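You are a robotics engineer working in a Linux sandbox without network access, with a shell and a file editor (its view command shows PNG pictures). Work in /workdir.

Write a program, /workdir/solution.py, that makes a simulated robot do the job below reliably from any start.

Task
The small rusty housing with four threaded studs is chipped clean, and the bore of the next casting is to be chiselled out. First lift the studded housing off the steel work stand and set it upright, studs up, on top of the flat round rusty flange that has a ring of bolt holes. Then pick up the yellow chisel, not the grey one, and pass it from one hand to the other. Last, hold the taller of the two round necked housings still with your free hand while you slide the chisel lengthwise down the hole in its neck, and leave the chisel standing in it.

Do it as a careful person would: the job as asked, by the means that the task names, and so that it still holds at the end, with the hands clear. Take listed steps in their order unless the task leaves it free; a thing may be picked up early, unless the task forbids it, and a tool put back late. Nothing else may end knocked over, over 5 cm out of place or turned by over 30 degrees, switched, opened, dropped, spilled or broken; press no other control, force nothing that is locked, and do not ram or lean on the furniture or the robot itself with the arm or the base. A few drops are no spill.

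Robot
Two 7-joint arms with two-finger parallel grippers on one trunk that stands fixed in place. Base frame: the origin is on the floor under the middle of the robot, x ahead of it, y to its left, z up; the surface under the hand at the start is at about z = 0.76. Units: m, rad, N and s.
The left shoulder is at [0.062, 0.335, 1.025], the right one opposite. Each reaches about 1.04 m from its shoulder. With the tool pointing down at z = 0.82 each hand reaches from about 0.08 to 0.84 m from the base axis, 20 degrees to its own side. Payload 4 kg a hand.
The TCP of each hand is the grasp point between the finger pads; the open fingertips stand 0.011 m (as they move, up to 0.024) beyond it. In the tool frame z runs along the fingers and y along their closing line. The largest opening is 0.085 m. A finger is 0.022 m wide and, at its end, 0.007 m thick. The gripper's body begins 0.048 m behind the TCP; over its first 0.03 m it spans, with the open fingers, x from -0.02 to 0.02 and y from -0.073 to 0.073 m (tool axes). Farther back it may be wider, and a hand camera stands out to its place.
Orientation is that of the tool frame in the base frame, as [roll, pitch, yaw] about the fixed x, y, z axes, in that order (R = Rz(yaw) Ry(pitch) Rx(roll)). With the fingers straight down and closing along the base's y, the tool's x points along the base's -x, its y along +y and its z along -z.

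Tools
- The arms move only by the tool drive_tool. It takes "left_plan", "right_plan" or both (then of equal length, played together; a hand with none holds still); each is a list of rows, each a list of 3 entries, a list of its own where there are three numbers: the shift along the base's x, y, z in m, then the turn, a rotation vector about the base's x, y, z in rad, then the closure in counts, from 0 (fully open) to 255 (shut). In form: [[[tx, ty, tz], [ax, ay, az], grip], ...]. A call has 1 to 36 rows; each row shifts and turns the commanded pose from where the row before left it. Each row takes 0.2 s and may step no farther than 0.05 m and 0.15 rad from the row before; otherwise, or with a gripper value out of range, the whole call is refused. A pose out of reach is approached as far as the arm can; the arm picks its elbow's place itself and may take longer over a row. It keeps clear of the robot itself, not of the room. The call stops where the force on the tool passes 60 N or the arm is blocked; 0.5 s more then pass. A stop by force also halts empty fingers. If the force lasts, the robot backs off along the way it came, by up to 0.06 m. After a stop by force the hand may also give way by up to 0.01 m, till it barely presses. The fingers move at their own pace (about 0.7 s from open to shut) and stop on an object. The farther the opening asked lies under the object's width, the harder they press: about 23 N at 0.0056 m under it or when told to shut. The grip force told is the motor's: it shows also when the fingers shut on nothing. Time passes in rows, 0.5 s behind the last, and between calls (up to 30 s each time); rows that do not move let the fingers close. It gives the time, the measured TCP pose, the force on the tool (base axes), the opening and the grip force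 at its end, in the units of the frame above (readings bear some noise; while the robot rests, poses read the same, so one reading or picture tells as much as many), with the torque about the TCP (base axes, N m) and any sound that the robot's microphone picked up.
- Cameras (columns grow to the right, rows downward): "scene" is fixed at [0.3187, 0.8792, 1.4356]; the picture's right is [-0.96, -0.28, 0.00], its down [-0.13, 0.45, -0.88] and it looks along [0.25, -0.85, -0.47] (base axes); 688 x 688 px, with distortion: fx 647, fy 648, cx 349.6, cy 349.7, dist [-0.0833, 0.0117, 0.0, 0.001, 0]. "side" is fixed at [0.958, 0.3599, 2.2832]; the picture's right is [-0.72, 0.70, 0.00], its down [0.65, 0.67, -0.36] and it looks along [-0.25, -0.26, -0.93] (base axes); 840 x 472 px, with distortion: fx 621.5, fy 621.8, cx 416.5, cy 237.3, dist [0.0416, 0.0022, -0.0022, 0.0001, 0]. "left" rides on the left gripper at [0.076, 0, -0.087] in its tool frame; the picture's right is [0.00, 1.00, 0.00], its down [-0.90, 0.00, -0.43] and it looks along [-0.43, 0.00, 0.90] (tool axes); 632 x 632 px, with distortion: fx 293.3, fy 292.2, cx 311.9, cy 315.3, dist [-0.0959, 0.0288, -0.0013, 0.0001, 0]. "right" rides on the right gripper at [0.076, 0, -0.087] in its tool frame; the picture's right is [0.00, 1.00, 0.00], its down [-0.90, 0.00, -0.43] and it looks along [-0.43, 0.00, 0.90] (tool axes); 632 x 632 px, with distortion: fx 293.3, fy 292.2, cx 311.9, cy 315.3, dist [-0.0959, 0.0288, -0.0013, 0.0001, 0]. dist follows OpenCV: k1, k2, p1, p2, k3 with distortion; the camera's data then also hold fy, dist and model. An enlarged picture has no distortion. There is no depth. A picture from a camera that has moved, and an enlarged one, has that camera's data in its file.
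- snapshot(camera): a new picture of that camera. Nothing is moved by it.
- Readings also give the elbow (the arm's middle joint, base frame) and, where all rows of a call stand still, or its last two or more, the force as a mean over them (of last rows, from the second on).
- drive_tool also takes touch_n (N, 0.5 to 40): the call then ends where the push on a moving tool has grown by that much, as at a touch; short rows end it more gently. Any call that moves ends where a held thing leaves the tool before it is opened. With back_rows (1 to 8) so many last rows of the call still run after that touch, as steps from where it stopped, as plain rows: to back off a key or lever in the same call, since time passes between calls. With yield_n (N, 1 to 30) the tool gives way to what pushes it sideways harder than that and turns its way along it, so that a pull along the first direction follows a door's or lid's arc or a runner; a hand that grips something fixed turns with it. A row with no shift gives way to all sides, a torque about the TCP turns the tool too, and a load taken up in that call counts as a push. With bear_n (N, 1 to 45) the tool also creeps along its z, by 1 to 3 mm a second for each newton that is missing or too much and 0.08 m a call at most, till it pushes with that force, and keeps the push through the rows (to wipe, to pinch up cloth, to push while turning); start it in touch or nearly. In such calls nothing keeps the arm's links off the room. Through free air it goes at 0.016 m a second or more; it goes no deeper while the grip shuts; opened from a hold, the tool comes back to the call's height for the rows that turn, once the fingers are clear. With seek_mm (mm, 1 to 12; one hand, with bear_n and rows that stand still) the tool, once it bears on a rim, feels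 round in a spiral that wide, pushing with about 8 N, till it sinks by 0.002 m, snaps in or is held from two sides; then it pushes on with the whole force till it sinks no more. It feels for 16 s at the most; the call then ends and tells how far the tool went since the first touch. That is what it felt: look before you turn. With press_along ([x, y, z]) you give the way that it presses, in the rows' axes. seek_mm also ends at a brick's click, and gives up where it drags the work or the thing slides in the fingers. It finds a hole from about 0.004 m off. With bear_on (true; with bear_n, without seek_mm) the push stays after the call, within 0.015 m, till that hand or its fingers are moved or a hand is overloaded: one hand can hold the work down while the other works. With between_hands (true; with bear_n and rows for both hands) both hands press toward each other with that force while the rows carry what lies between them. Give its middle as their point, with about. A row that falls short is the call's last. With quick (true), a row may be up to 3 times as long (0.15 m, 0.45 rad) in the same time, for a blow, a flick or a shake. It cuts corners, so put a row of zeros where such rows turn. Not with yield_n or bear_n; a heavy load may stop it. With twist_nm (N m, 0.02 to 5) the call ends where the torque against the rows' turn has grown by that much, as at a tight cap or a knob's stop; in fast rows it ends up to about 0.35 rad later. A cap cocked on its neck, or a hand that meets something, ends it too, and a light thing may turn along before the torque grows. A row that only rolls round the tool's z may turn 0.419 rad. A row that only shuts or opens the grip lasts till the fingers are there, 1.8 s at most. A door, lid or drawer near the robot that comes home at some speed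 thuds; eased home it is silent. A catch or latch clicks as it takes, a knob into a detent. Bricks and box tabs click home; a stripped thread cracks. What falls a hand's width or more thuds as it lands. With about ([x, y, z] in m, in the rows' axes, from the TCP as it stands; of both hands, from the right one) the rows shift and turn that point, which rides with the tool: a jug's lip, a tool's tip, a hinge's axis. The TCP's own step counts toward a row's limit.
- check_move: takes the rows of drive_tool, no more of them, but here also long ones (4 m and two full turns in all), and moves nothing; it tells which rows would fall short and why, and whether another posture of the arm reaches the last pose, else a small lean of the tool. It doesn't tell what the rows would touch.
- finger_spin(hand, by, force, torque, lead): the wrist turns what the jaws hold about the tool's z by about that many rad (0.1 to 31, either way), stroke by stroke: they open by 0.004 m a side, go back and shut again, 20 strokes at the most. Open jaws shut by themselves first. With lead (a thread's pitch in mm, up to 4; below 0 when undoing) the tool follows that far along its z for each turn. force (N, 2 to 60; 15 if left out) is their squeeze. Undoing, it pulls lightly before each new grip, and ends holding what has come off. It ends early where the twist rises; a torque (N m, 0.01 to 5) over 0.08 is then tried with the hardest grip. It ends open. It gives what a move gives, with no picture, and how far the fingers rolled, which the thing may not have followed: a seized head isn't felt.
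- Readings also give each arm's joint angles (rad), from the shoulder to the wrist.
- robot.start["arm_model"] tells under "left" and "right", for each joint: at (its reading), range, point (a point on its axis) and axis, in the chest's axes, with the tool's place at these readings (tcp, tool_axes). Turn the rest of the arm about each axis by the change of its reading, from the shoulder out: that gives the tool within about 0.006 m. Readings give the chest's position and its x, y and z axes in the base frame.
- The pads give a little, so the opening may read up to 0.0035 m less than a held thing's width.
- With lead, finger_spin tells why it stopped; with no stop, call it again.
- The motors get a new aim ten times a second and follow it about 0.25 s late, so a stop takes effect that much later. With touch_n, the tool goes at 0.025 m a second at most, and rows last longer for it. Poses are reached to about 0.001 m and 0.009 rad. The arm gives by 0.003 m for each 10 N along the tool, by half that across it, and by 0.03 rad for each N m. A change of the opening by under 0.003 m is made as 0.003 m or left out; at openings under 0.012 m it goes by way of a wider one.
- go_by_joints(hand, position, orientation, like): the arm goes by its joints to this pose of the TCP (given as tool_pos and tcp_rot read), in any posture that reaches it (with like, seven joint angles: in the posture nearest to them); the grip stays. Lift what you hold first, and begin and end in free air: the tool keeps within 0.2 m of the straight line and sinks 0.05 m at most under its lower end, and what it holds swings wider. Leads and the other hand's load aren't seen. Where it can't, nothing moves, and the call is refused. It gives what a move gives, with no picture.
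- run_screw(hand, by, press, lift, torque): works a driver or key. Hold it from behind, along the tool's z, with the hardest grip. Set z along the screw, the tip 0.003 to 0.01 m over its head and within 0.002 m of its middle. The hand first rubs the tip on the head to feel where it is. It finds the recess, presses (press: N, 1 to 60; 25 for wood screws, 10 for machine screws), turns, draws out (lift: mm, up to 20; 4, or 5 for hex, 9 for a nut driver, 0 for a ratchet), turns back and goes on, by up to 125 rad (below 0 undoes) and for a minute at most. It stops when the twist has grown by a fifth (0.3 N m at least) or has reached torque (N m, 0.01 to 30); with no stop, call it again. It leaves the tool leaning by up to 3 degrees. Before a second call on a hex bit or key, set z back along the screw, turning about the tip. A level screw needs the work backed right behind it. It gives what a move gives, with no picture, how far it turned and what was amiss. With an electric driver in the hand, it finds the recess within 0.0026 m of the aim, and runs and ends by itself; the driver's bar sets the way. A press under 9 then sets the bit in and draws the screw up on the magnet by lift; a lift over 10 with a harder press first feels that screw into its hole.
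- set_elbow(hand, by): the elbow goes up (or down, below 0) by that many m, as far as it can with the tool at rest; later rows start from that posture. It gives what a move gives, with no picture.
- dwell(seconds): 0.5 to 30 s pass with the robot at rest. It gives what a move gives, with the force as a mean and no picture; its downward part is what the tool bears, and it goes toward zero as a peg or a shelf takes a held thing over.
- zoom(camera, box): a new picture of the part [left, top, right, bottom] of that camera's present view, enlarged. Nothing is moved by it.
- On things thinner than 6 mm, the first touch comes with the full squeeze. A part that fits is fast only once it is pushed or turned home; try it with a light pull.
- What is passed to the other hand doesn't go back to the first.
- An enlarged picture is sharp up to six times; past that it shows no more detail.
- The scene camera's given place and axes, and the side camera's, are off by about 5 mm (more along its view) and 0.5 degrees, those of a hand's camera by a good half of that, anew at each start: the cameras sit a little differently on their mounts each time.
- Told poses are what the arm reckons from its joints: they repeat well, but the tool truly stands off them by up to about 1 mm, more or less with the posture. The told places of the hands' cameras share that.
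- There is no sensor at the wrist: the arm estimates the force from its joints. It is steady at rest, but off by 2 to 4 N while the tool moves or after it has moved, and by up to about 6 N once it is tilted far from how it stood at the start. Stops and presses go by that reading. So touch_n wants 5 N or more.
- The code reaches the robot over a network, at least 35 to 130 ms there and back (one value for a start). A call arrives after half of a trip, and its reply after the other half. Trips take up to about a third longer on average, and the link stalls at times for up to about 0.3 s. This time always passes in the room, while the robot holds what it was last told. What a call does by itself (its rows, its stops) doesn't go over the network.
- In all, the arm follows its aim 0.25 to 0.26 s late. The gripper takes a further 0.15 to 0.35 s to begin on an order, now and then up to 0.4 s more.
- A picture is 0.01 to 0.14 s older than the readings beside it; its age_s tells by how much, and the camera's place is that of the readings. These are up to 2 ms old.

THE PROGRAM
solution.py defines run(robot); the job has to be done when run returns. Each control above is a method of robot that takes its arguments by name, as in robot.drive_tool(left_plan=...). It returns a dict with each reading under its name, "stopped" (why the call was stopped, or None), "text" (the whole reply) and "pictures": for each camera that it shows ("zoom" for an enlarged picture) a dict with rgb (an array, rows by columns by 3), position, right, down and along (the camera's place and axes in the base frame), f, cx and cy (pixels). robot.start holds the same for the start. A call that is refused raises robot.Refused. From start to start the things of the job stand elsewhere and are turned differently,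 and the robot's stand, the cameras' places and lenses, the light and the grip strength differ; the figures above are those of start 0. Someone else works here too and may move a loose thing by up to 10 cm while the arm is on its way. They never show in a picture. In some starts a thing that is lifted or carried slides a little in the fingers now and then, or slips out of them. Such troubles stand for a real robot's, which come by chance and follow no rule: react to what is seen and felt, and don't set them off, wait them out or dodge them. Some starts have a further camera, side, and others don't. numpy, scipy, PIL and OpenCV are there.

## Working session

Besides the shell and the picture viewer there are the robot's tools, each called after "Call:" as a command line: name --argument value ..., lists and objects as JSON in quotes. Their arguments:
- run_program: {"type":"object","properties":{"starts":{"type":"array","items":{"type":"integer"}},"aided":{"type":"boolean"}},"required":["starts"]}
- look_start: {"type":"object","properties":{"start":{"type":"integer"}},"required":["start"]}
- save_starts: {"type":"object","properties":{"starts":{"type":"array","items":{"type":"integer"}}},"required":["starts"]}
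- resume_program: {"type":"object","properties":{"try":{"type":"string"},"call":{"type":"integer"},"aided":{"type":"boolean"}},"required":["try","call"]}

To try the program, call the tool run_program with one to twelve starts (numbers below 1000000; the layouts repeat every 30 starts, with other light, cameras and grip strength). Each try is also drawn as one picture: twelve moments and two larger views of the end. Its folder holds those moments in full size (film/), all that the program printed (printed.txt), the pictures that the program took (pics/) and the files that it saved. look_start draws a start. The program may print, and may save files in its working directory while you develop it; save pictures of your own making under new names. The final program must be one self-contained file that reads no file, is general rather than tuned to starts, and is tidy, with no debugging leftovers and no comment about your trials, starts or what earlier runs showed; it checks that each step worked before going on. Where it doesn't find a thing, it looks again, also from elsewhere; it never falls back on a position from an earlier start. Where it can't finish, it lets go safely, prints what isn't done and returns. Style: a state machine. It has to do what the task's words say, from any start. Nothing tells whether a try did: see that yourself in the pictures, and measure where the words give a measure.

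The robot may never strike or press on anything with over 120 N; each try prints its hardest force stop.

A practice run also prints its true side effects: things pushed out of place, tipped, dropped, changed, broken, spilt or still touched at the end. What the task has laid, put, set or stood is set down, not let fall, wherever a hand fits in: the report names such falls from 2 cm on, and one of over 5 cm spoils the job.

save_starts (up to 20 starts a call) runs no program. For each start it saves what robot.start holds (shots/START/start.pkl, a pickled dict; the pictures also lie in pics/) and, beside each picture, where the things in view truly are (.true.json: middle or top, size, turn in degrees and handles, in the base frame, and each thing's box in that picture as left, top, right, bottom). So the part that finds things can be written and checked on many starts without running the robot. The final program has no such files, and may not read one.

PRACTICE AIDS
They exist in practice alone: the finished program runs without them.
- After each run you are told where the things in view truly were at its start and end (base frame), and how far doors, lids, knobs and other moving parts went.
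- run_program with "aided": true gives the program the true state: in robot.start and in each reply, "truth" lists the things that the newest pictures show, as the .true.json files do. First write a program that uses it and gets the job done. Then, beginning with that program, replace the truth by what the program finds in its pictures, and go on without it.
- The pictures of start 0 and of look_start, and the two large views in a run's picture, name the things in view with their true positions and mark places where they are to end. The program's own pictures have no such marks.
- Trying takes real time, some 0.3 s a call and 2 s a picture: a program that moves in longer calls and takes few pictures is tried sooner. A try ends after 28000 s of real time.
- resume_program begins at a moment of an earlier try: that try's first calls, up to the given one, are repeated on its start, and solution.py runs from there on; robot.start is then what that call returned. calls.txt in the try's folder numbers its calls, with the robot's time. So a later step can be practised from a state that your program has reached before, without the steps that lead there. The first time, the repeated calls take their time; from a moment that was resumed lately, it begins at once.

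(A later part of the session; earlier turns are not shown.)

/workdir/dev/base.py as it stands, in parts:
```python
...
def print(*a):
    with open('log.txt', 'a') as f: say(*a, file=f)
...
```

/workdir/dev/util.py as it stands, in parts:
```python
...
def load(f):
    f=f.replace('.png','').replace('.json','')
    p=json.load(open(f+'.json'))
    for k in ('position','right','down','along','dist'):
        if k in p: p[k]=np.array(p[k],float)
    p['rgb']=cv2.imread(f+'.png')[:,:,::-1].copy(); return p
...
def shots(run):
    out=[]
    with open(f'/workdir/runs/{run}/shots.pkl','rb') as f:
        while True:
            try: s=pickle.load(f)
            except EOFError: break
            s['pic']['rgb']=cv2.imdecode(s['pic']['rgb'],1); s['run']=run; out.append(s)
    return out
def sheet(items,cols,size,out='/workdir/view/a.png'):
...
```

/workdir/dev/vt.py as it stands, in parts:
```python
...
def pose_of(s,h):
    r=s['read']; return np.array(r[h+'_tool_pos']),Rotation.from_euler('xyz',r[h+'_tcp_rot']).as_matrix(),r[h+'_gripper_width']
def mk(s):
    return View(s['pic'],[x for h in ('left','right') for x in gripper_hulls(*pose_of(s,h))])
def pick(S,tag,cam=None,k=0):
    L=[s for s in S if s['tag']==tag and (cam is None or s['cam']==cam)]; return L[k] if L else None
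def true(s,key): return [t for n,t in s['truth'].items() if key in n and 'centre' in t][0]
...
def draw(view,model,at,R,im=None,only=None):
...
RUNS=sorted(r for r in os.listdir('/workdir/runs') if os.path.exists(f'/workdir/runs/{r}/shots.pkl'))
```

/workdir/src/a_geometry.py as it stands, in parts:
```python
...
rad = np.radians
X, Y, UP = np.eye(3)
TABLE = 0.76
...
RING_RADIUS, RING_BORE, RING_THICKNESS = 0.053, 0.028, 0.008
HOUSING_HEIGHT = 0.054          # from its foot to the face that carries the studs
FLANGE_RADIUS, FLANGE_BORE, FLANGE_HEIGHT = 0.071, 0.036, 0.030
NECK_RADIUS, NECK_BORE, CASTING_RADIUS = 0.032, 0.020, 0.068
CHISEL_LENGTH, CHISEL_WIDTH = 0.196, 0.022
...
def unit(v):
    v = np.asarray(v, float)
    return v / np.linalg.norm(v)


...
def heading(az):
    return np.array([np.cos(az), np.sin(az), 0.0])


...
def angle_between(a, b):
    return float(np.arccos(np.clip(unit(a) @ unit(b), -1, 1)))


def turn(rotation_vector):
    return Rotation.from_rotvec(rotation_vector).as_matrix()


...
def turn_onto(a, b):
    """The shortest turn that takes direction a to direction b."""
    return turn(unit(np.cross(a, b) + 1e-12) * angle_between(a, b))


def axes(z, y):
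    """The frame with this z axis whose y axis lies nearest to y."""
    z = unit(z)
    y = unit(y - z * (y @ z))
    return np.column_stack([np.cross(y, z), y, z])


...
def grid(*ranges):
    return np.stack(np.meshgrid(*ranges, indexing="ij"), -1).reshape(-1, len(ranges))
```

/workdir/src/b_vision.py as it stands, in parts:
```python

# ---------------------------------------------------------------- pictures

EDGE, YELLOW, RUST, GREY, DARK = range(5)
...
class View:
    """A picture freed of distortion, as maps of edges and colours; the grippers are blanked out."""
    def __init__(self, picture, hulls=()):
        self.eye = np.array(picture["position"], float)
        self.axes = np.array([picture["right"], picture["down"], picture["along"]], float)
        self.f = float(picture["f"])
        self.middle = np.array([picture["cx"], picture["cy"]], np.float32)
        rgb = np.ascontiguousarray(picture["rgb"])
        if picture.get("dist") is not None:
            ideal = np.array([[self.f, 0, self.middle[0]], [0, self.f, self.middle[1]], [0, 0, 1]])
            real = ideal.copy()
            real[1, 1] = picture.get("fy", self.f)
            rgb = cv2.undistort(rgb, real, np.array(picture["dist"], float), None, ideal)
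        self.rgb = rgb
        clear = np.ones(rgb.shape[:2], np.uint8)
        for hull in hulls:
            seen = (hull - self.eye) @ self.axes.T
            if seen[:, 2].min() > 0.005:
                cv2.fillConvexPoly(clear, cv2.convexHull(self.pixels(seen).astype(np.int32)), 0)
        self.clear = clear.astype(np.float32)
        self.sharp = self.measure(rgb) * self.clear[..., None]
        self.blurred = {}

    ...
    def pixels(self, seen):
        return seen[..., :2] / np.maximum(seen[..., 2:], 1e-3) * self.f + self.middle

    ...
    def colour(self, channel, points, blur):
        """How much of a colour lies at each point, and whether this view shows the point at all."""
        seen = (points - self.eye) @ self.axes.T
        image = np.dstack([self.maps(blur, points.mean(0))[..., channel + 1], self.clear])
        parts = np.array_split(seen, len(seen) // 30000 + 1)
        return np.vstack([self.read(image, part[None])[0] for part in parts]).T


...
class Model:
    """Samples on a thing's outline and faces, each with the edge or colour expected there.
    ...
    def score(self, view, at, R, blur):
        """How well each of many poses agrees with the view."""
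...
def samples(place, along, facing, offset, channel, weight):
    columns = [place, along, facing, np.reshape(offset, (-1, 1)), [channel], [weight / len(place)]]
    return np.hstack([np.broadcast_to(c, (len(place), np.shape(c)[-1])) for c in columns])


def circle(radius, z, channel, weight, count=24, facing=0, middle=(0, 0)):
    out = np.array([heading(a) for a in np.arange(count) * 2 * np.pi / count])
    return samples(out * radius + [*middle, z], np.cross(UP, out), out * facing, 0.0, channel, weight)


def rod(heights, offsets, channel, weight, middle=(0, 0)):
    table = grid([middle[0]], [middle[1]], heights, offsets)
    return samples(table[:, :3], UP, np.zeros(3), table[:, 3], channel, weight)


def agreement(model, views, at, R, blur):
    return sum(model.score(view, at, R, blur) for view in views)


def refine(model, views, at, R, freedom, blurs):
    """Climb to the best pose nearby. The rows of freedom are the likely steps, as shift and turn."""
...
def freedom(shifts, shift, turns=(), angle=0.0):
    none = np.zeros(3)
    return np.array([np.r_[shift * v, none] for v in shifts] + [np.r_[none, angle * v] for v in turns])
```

View /workdir/view/a.png

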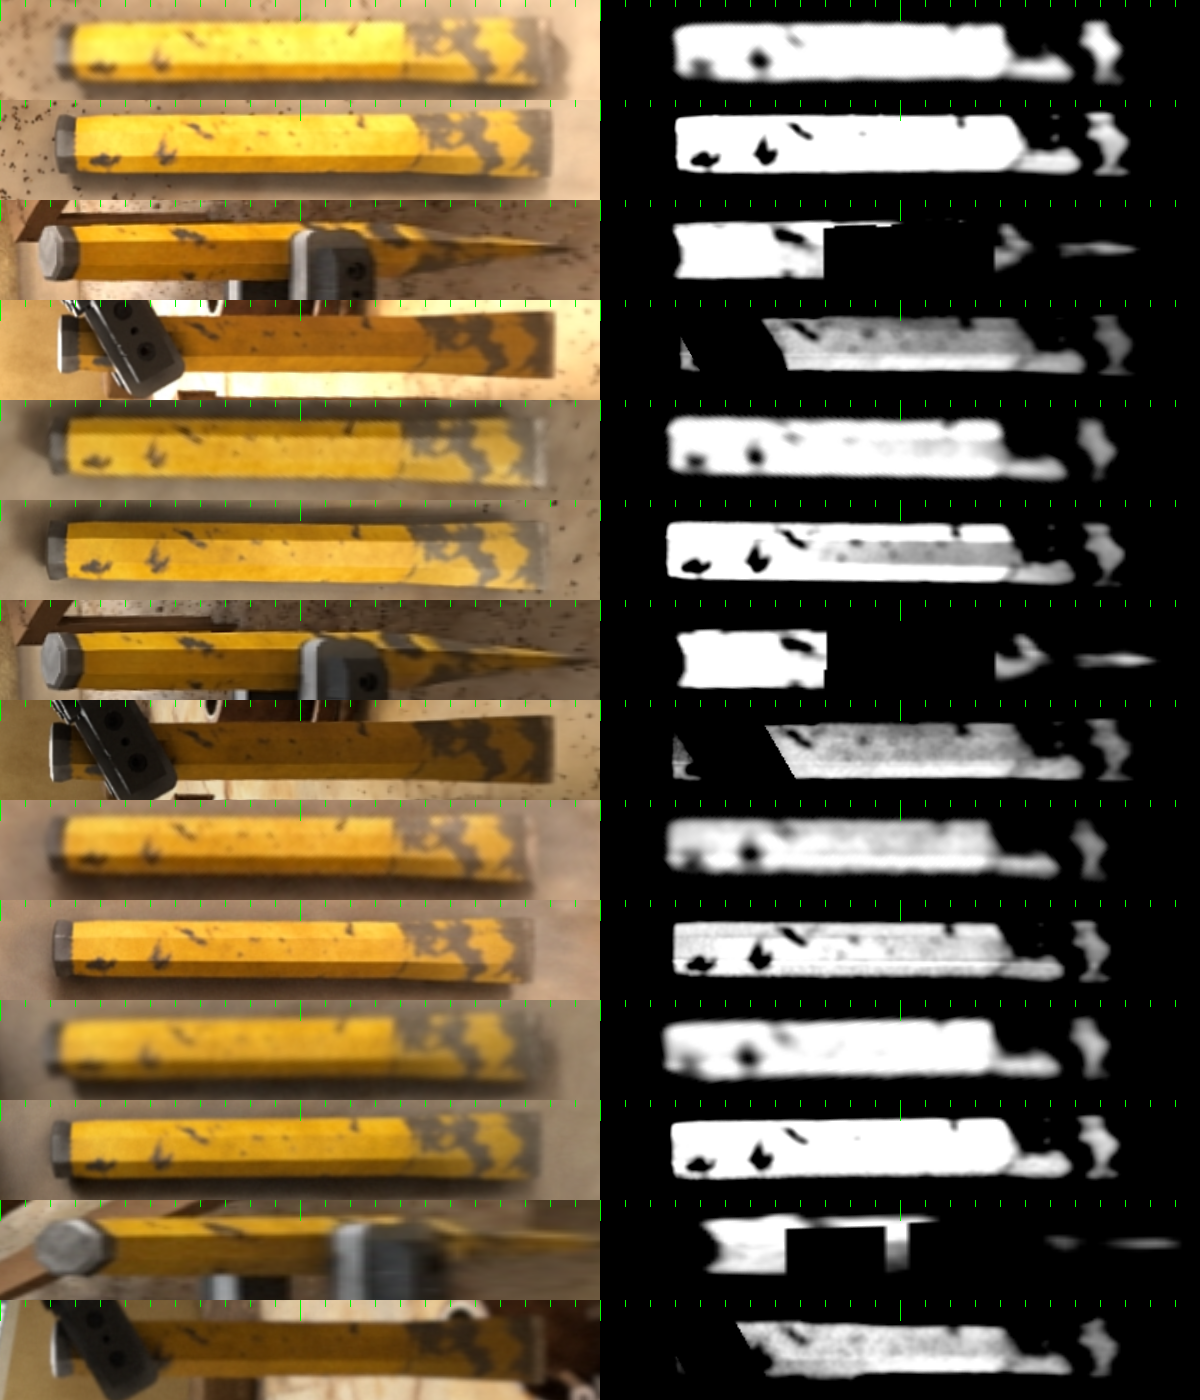

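```bash
cd /workdir && cat > src/c_things.py <<'E'

# The studded housing, from the middle of its upper face; x points through a window between two ribs.
STUDS = [0.040 * heading(rad(a))[:2] for a in (45, 135, 225, 315)]
RING = Model(circle(RING_RADIUS, 0, EDGE, 1.0), circle(RING_BORE, 0, EDGE, 0.7, 16),
             circle(0.012, 0, DARK, 0.2, 4), circle(0.04, 0, DARK, -0.2, 8))
HOUSING = Model(
    circle(RING_RADIUS, 0, EDGE, 1.0, 48), circle(RING_BORE, 0, EDGE, 0.6, 32),
    circle(RING_RADIUS, -RING_THICKNESS, EDGE, 0.6, 32, facing=1),
    circle(0.054, RING_THICKNESS - HOUSING_HEIGHT, EDGE, 0.5, 32, facing=1),
    circle(0.054, -HOUSING_HEIGHT, EDGE, 0.5, 32, facing=1),
    *[rod(np.linspace(0.005, 0.02, 5), [-0.0036, 0.0036], EDGE, 0.2, stud) for stud in STUDS],
    *[rod(np.linspace(0.006, 0.021, 5), [0], GREY, 0.2, stud) for stud in STUDS])

# The flange, from the middle of its upper face.
FLANGE = Model(
    circle(FLANGE_RADIUS, 0, EDGE, 1.0, 40), circle(FLANGE_BORE, 0, EDGE, 0.8),
    circle(FLANGE_RADIUS, -FLANGE_HEIGHT, EDGE, 0.5, facing=1),
    circle(0.043, 0, RUST, 0.3, 12), circle(0.065, 0, RUST, 0.3, 12), circle(0.015, 0, RUST, -0.5, 8),
    circle(0.043, 0, DARK, -0.3, 12), circle(0.09, -FLANGE_HEIGHT, RUST, -0.3, 12))

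# A necked housing, from the middle of the mouth of its bore.
MOUTH = Model(
    circle(NECK_BORE, 0, EDGE, 1.0), circle(NECK_RADIUS, 0, EDGE, 0.6),
    circle(0.013, 0, DARK, 0.8, 8), circle(0.022, 0, GREY, 0.4, 12), circle(0.025, 0, DARK, -0.8, 12),
    circle(0.04, -0.04, RUST, 0.4, 8))

# The chisel, from its middle; z points to the cutting edge, and the paint is worn off the blade.
ACROSS = [-0.008, 0, 0.008]
CHISEL = Model(
    rod(np.linspace(-0.087, 0.037, 22), ACROSS, YELLOW, 2.0), rod(np.linspace(0.045, 0.088, 8), ACROSS, YELLOW, 0.4),
    rod(np.linspace(-0.15, -0.094, 10), ACROSS, YELLOW, -1.5), rod([0.097, 0.103, 0.11], ACROSS, YELLOW, -0.3),
    rod(np.linspace(-0.09, 0.09, 18), [-0.016, 0.016], YELLOW, -1.5),
    rod(np.linspace(-0.095, 0.095, 24), [-0.0115, 0.0115], EDGE, 1.0),
    rod([-0.09, 0.098], ACROSS, EDGE, -0.2))


# ---------------------------------------------------------------- finding the things

def lattice(low, high, step):
    return grid(*[np.arange(a, b + step / 2, step) for a, b in zip(low, high)])


def coloured(views, places, channel, blur, least, seen_by=1):
    """Those places that enough views show, and show in this colour."""
    amount, shown = sum(view.colour(channel, places, blur) for view in views)
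    return places[(shown > seen_by - 0.5) & (amount > least * shown)]


def candidates(model, views, places, turns, blur, count, apart):
    """The best few poses among all places in all turns, at least apart from each other."""
    at, R = np.repeat(places, len(turns), axis=0), np.tile(turns, (len(places), 1, 1))
    scores = agreement(model, views, at, R, blur) if len(at) else np.zeros(0)
    picked = []
    while len(at) and len(picked) < count:
        best = scores.argmax()
        picked.append((at[best], R[best]))
        far = np.linalg.norm(at - at[best], axis=1) > apart
        at, R, scores = at[far], R[far], scores[far]
    return picked


def best_of(finds, least):
    best = max(finds, key=lambda found: found.score, default=None)
    return best if best and best.score >= least else None


def leanings(*rings):
    """Upright, and count ways of leaning by each angle."""
    return np.array([np.eye(3)] + [turn(heading(2 * np.pi * k / count) * angle)
                                   for angle, count in rings for k in range(count)])


def find_ring(views, low, high):
    """The studded housing's upper ring somewhere in a box, but not how it is turned about its axis."""
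    places = coloured(views, lattice(low, high, 0.011), RUST, 0.015, 0.5, 2)
    loose = freedom((X, Y, UP), 0.008, (X, Y), 0.2)
    return best_of([refine(RING, views, at, R, loose, (0.004, 0.002))
                    for at, R in candidates(RING, views, places, leanings((0.45, 7)), 0.005, 8, 0.02)], 0)


def find_housing(views, near):
    """The whole pose of the studded housing, given its upper ring roughly."""
    ring = refine(RING, views, near.at, near.R, freedom((X, Y, UP), 0.008, (X, Y), 0.12), (0.004, 0.002))
    turns = ring.R @ turn(np.outer(rad(np.arange(0, 90, 3)), UP))
    (at, R), = candidates(HOUSING, views, ring.at[None], turns, 0.002, 1, 1)
    return refine(HOUSING, views, at, R, freedom((X, Y, UP), 0.003, (X, Y, UP), 0.06), (0.002, 0.001, 0.0005))


def find_flange(views, low, high):
    places = lattice([*low[:2], TABLE + FLANGE_HEIGHT], [*high[:2], TABLE + FLANGE_HEIGHT], 0.008)
    places = coloured(views, places, RUST, 0.04, 0.15)
    return best_of([refine(FLANGE, views, at, R, freedom((X, Y), 0.006), (0.004, 0.002, 0.001))
                    for at, R in candidates(FLANGE, views, places, leanings(), 0.005, 3, 0.03)], 0)


def find_mouths(views, low, high, count):
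    """The mouths of necked housings in a box, the clearest first."""
    places = coloured(views, lattice(low, high, 0.008), DARK, 0.008, 0.25, min(2, len(views)))
    shifts = (X, Y, UP) if high[2] > low[2] else (X, Y)
    finds = [refine(MOUTH, views, at, R, freedom(shifts, 0.005), (0.003, 0.0015, 0.0008))
             for at, R in candidates(MOUTH, views, places, leanings(), 0.004, count + 2, 0.05)]
    return sorted(finds, key=lambda found: -found.score)[:count]


def find_rod(views, places, directions, shifts, turns):
    """The yellow chisel at one of the places, in one of the directions; both ends are tried as its edge."""
    places = coloured(views, places, YELLOW, 0.012, 0.1)
    frames = np.array([turn_onto(UP, d) for d in directions])
    finds = []
    for at, R in candidates(CHISEL, views, places, frames, 0.006, 1, 1):
        loose = freedom(shifts(R), 0.012, turns(R), 0.12)
        for at, R in ((at, R), (at - 0.05 * R[:, 2], R @ turn(X * np.pi))):
            finds.append(refine(CHISEL, views, at, R, loose, (0.006, 0.003, 0.0015)))
    return finds


def find_lying_chisel(views, low, high):
    z = TABLE + CHISEL_WIDTH / 2
    return find_rod(views, lattice([*low[:2], z], [*high[:2], z], 0.01), [heading(a) for a in rad(np.arange(0, 360, 12))],
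                            lambda R: (X, Y), lambda R: (UP,))


def find_held_chisel(views, p, R):
    """The chisel between the pads of the tool at p, R: it lies in the plane of the tool's x and z."""
    places = p + lattice([-0.11, 0, -0.06], [0.11, 0, 0.11], 0.01) @ R.T
    directions = [R @ [np.cos(a), 0, np.sin(a)] for a in rad(np.arange(0, 360, 10))]
    return find_rod(views, places, directions, lambda _: (R[:, 0], R[:, 2]), lambda _: (R[:, 1],))
E
sed -i 's/^RING_RADIUS, RING_BORE, RING_THICKNESS = .*/RING_RADIUS, RING_BORE, RING_THICKNESS = 0.0515, 0.0285, 0.008/; s/^HOUSING_HEIGHT = 0.054 /HOUSING_HEIGHT = 0.051 /; s/^FLANGE_RADIUS.*/FLANGE_RADIUS, FLANGE_BORE, FLANGE_HEIGHT = 0.071, 0.035, 0.030/; s/^NECK_RADIUS.*/NECK_RADIUS, NECK_BORE, CASTING_RADIUS = 0.0305, 0.020, 0.068/' src/a_geometry.py
cat > /tmp/t1.py <<'E'
import sys; sys.path.insert(0,'/workdir/dev')
from vt import *
np.set_printoptions(precision=1,suppress=True,linewidth=200)
n = unit([0.4116, 0.1083, 0.9049]); ex = unit([0.9102, 0.0009, -0.4141]); R0=np.column_stack([ex,np.cross(n,ex),n])
it=[]
for r in RUNS:
    S=shots(r); s=pick(S,'stand'); 
    if s is None: continue
    V=[mk(pick(S,'survey','left')),mk(pick(S,'survey','right')),mk(s)]; H=np.array(true(s,'studded')['centre'])
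    t=time.time(); f=find_ring(V,[0.5,-0.45,0.90],[1.05,0.45,1.13]); t1=time.time()-t
    Z=[mk(x) for x in S if x['tag'] in('stand_z','stand_z2')]
    t=time.time(); g=find_housing(Z,f); t2=time.time()-t
    roll=np.degrees(np.arctan2(g.R[:,0]@R0[:,1],g.R[:,0]@R0[:,0])); 
    print(r,'ring',(f.at-H)@R0*1e3,np.degrees(angle_between(f.R[:,2],n)).round(1),round(f.score,2),round(t1,1),'| fine',(g.at-H)@R0*1e3,np.degrees(g.R[:,2]@R0)[:2],round((roll+45)%90-45,1),round(g.score,2),len(Z),round(t2,1))
    if len(it)<6: it+=[(r,draw(v,HOUSING,g.at,g.R)) for v in Z]
sheet(it[:6],3,620)
E
python3 /tmp/t1.py
```

```text
005_start0 ring [-5.8  4.8 10.9] 1.6 2.03 1.6 | fine [-4.   5.1 12.3] [-1.  -1.4] -0.2 3.57 2 0.4
006_start1 ring [ 0.2  1.2 16.7] 1.3 2.05 1.6 | fine [ 0.8 -0.1 18.1] [-0.6  0.4] -0.2 4.14 2 0.4
006_start15 ring [-3.6  1.4 16.4] 0.7 2.15 2.0 | fine [-2.3  3.1 16.7] [-1.1 -0.6] 0.4 3.45 2 0.4
006_start18 ring [  44.7    4.2 -103.3] 34.6 2.5 1.5 | fine [ 43.1  25.4 -99.5] [33.9 -2.2] -12.5 0.95 2 0.3
006_start2 ring [-0.5  1.5 15. ] 2.0 1.91 1.6 | fine [-1.4  1.2 17. ] [-1.2 -0.4] -0.3 4.16 2 0.4
006_start20 ring [-0.3 -0.  18.2] 1.5 1.79 1.3 | fine [-3.5 -2.8 22.4] [ 1.3 -0.4] -0.1 3.3 2 0.4
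006_start3 ring [ 9.6 -3.1 13.3] 3.3 1.88 1.5 | fine [ 0.9 -6.5 17.1] [-0.5 -0.9] 0.0 3.16 2 0.4
006_start7 ring [ 2.4 -2.3 15.6] 1.5 2.09 1.4 | fine [ 1.7 -3.  16.1] [-0.3  0.3] -0.1 4.0 2 0.4
006_start9 ring [29.2 16.7 31.1] 21.0 1.69 2.0 | fine [26.2 29.9 35.2] [17.1  4.3] -21.7 2.75 2 0.3
007_start10 ring [ 1.9 -0.3 16. ] 1.5 2.17 2.4 | fine [ 1.3 -0.6 17. ] [-1.2 -0.3] -0.2 3.73 2 0.4
007_start11 ring [-1.6  1.4 14.7] 1.5 2.22 2.0 | fine [-3.3  0.7 16.3] [-1.3 -0.4] 0.4 3.67 2 0.4
007_start12 ring [ 3.8 -1.2 13.2] 2.8 1.78 1.3 | fine [-0.8 -1.5 12.1] [-1.  -0.8] -0.2 3.64 2 0.4
007_start13 ring [ 0.3 -0.5 15.9] 2.4 2.11 2.0 | fine [-0.6 -1.5 14.6] [-0.6  0.3] 0.1 4.07 2 0.4
007_start14 ring [ 1.   3.5 15.9] 2.6 2.05 1.8 | fine [-4.6  1.  17.5] [-1.6  0. ] 0.2 3.62 2 0.4
007_start16 ring [ 2.4  0.8 12.5] 2.2 2.19 2.3 | fine [ 2.8 -0.2 12.6] [-0.8  0.3] -0.0 4.24 2 0.4
007_start4 ring [11.3  2.2  7.9] 3.6 1.99 1.7 | fine [-0.6 -2.7 14. ] [-1.4 -0.5] 0.5 3.69 2 0.4
007_start5 ring [-1.6  0.3 15.8] 2.8 1.84 2.3 | fine [-0.6  3.6 11.4] [-0.7 -1.4] -0.5 3.36 2 0.4
007_start6 ring [-0.3  4.1 16.2] 2.4 2.16 2.0 | fine [-3.7  1.8 20. ] [-1.2 -0.1] 0.2 3.77 2 0.4
007_start8 ring [-6.7 -3.5 20. ] 1.3 2.22 2.0 | fine [-2.1  0.9 15.6] [-1.1 -1.2] -0.6 3.34 2 0.4
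```

View /workdir/view/a.png

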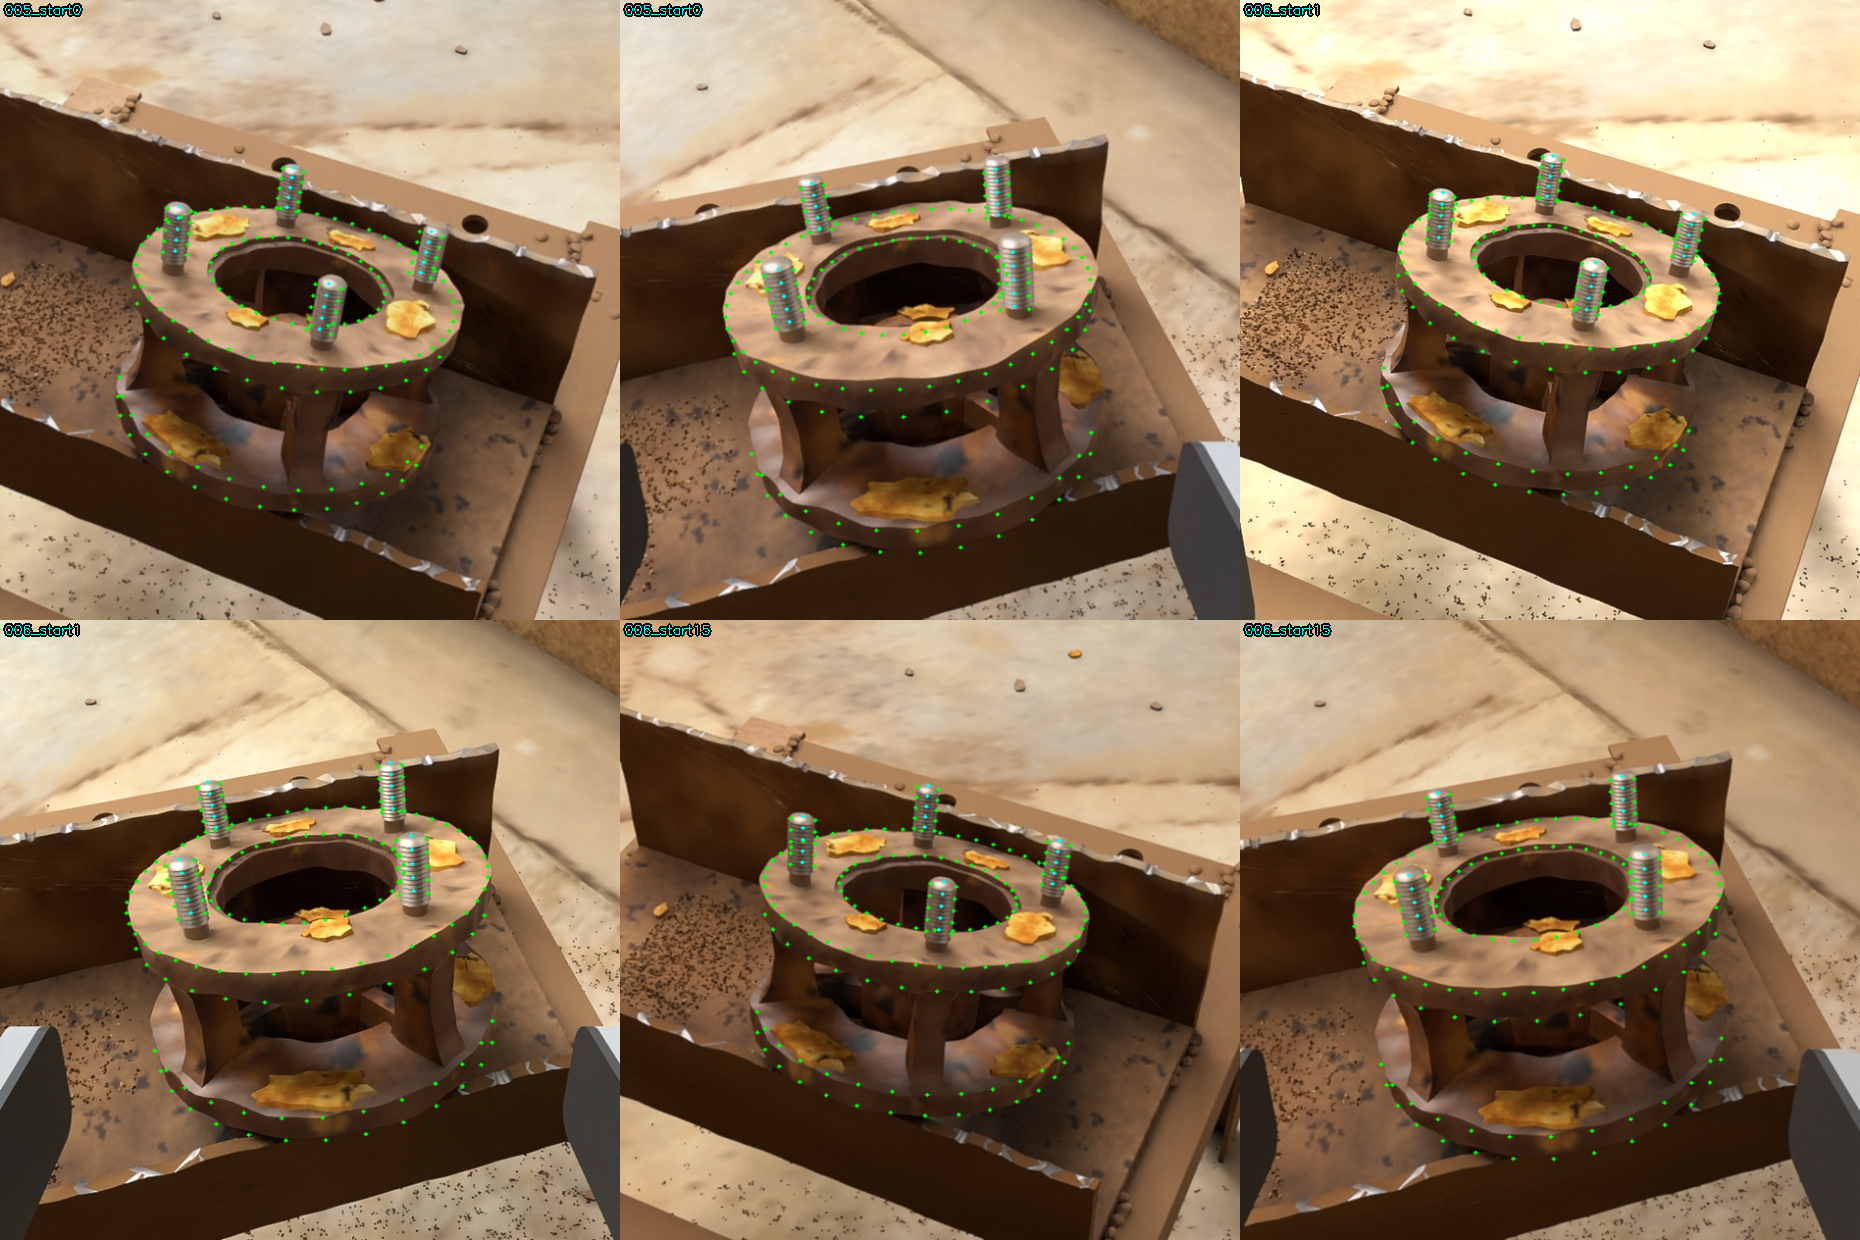

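```bash
cd /workdir && cat > /tmp/v.py <<'E'
import sys; sys.path.insert(0,'/workdir/dev')
from vt import *
np.set_printoptions(precision=4,suppress=True,linewidth=200)
it=[]
for r in ['007_start5','007_start8','006_start7','006_start9']:
    S=shots(r); s=pick(S,'survey','right'); v=mk(s); p,R,w=pose_of(s,'right')
    print((v.eye-p)@R,(v.axes@R)[2],v.f,w)
    im=cv2.resize(v.rgb,None,fx=4,fy=4,interpolation=cv2.INTER_CUBIC); im=(255*(im/255.)**0.6).astype(np.uint8)
    for sg in (-1,1):
        y=sg*w/2; P=np.array([[.011,y,.011],[-.011,y,.011],[-.011,y,.011-.0375],[.011,y,.011-.0375],[.011,y,.011],[.011,y+sg*.007,.011],[.011,y+sg*.007,.011-.0375]])
        uv=(v.pixels((p+P@R.T-v.eye)@v.axes.T)+0.5)*4-0.5
        cv2.polylines(im,[uv.astype(np.int32)],False,(0,255,0),1)
    it+=[(r,im[1250:1950,350:1050]),(r,im[1250:1950,1450:2150])]
sheet(it,4,480)
E
python3 /tmp/v.py
```

```text
[ 0.0763 -0.0005 -0.0863] [-0.4296  0.0006  0.903 ] 293.3 0.0853
[ 0.0759 -0.0003 -0.0865] [-0.4297  0.0019  0.903 ] 293.3 0.0851
[ 0.0763  0.0005 -0.0866] [-0.4294 -0.0005  0.9031] 293.3 0.0852
[ 0.0765  0.0003 -0.0862] [-0.43    0.0014  0.9028] 293.3 0.0853
```

View /workdir/view/a.png

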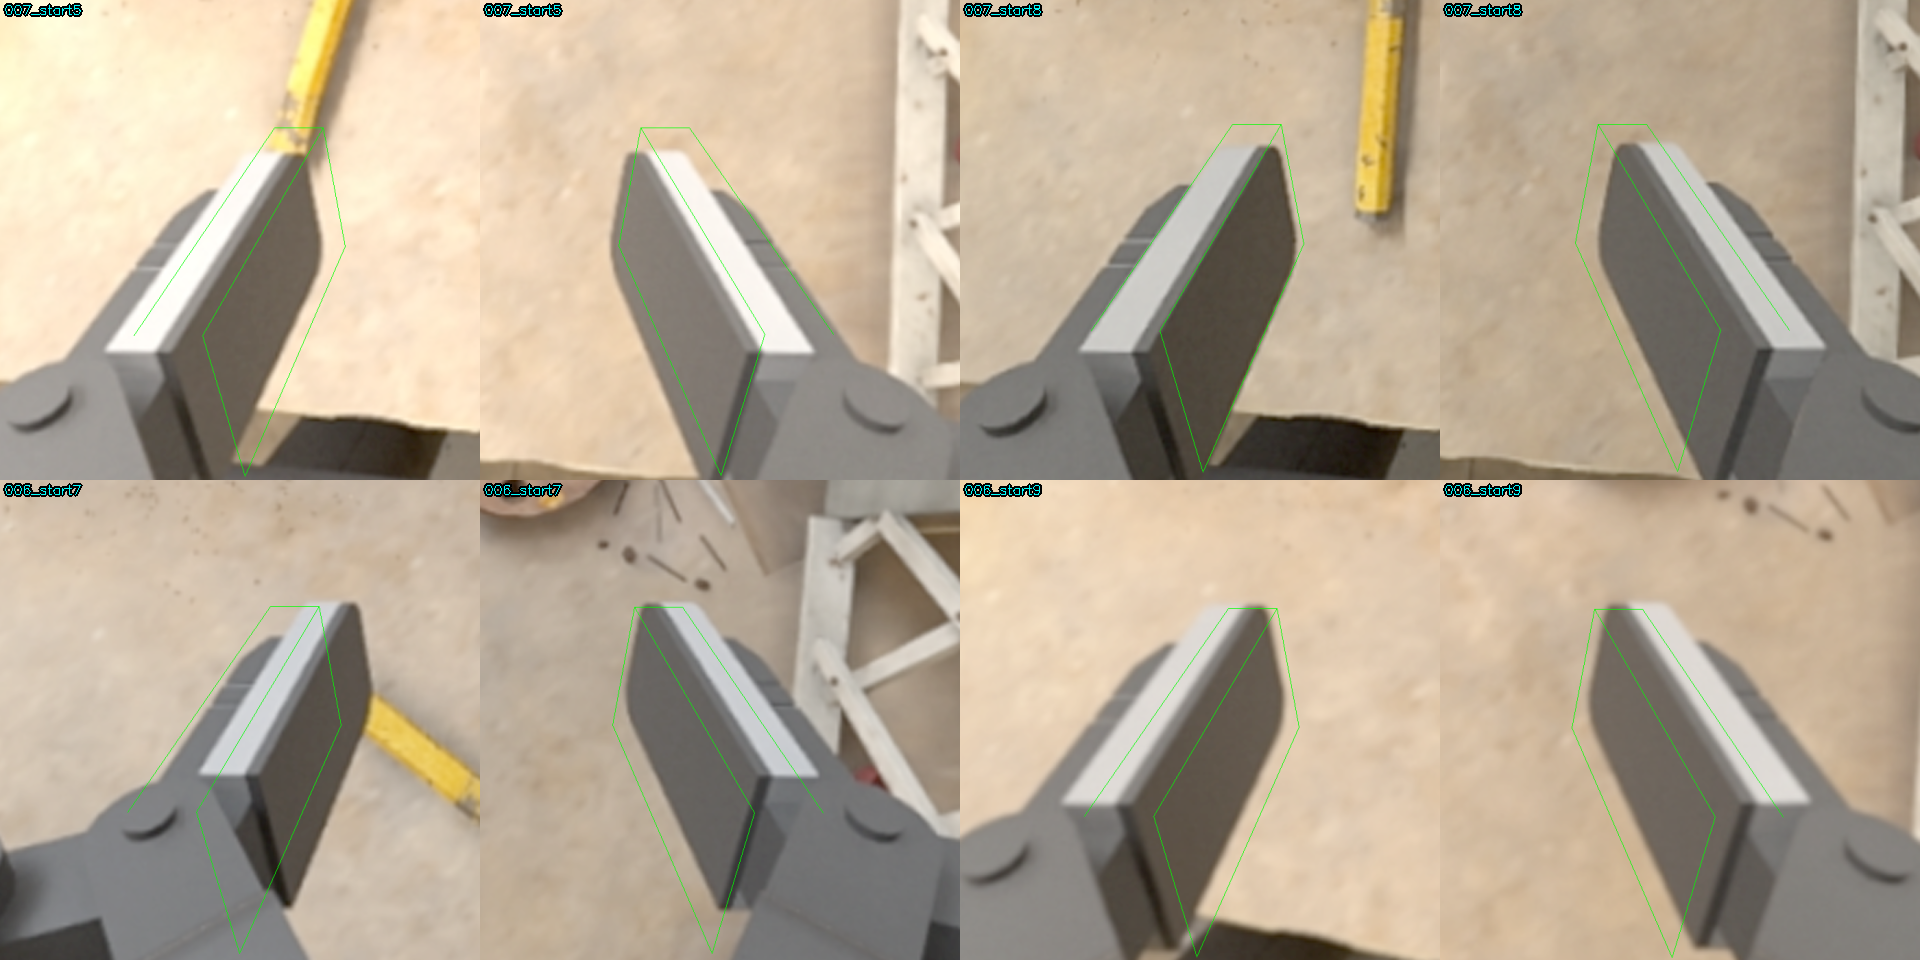

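```bash
cd /workdir && cat > /tmp/pad.py <<'E'
import sys; sys.path.insert(0,'/workdir/dev')
from vt import *
from scipy.optimize import minimize
np.set_printoptions(precision=2,suppress=True,linewidth=200)
def segment(a,b,weight,count=10):
    return samples(np.linspace(a,b,count+2)[1:-1],unit(np.subtract(b,a)),np.zeros(3),0.0,EDGE,weight)
def pads(g):
    inner,outer,face,top,bottom,tip,root=g/1e3
    G=[]
    for s in (-1,1):
        G+=[segment([top,s*inner,root],[top,s*inner,tip],1),segment([top,s*outer,root],[top,s*outer,tip],0.8),
            segment([top,s*inner,root],[top,s*outer,root],0.5,5),segment([top,s*face,tip],[top,s*outer,tip],0.5,5),
            segment([bottom,s*face,root],[bottom,s*face,tip],1),segment([top,s*face,tip],[bottom,s*face,tip],0.6)]
    return Model(*G)
def toolview(pic,p,R):
    q=dict(pic); q['position']=(pic['position']-p)@R
    for k in ('right','down','along'): q[k]=np.array(pic[k])@R
    return View(q)
V=[];names=[]
for i in range(40):
    st=pickle.load(open(f'shots/{i}/start.pkl','rb'))
    for h in ('left','right'):
        p=np.array(st[h+'_tool_pos']); R=Rotation.from_euler('xyz',st[h+'_tcp_rot']).as_matrix()
        v=toolview(st['pictures'][h],p,R); V.append(v); names.append((i,h))
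print(V[0].eye*1e3,V[1].eye*1e3,V[11].eye*1e3,{v.f for v in V})
g=np.array([44.5,50.5,43.2,11,-11,11,-26.5]); I=np.eye(3)
for it in range(4):
    M=pads(g); F=[]
    for v in V:
        (a,R),=candidates(M,[v],lattice([-.008]*3,[.008]*3,0.001),leanings(),0.0005,1,1) if it in(0,3) else [(D[len(F)]-D.mean(0),I)]
        F.append(refine(M,[v],a,R,freedom((X,Y,UP),0.001),(0.0005,0.0002)))
        v.blurred={k:x for k,x in v.blurred.items() if k==-1}
    D=np.array([f.at for f in F]); sc=np.array([f.score for f in F])
    print(it,'mean',D.mean(0)*1e3,'sd',D.std(0)*1e3,'max',np.abs(D).max(0)*1e3,'score',np.percentile(sc,[0,10,50,100]))
    E=D-D.mean(0)
    r=minimize(lambda g:-sum(pads(g).score(v,e[None],I[None],0.0002)[0] for v,e in zip(V[::2],E[::2])),g,method='Nelder-Mead',options=dict(maxfev=250,initial_simplex=np.vstack([g,g+0.6*np.eye(7)])))
    g=r.x; print(g,-r.fun/40)
o=np.argsort(sc); it=[]
for k in list(o[:6])+list(o[-2:]):
    im=draw(V[k],M,D[k],I); it.append((f'{names[k]} {sc[k]:.1f}',im[300:520,90:540]))
sheet(it,2,900); im=cv2.imread('view/a.png'); cv2.imwrite('view/a.png',np.vstack([im[i*900:i*900+440] for i in range(4)]))
E
time python3 /tmp/pad.py
```

```text
[ 75.6   -0.57 -86.8 ] [ 76.5   -0.19 -86.4 ] [ 76.3    0.22 -86.3 ] {293.3}
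0 mean [-0.51 -0.37 -0.53] sd [2.12 1.94 3.31] max [6.01 4.45 7.29] score [4.69 5.08 5.54 6.14]
[ 45.47  50.69  43.05   9.65 -10.87  11.15 -26.22] 5.311874008178711
1 mean [-0.02 -0.38 -0.37] sd [2.11 1.95 3.3 ] max [5.59 4.41 7.73] score [5.33 5.65 6.26 7.03]
[ 45.67  50.85  43.03   9.47 -10.7   10.94 -26.34] 5.396529769897461
2 mean [-0.08 -0.38 -0.01] sd [2.12 1.96 3.31] max [5.65 4.43 7.67] score [5.39 5.65 6.31 7.09]
[ 45.72  50.92  43.01   9.37 -10.64  10.91 -26.2 ] 5.41077880859375
3 mean [-0.05 -0.38  0.15] sd [2.11 1.96 3.2 ] max [5.63 4.47 6.99] score [5.4  5.72 6.34 7.07]
[ 45.76  50.96  43.01   9.32 -10.64  11.04 -26.  ] 5.420827102661133
real	0m34.376s
user	0m33.455s
sys	0m1.622s
```

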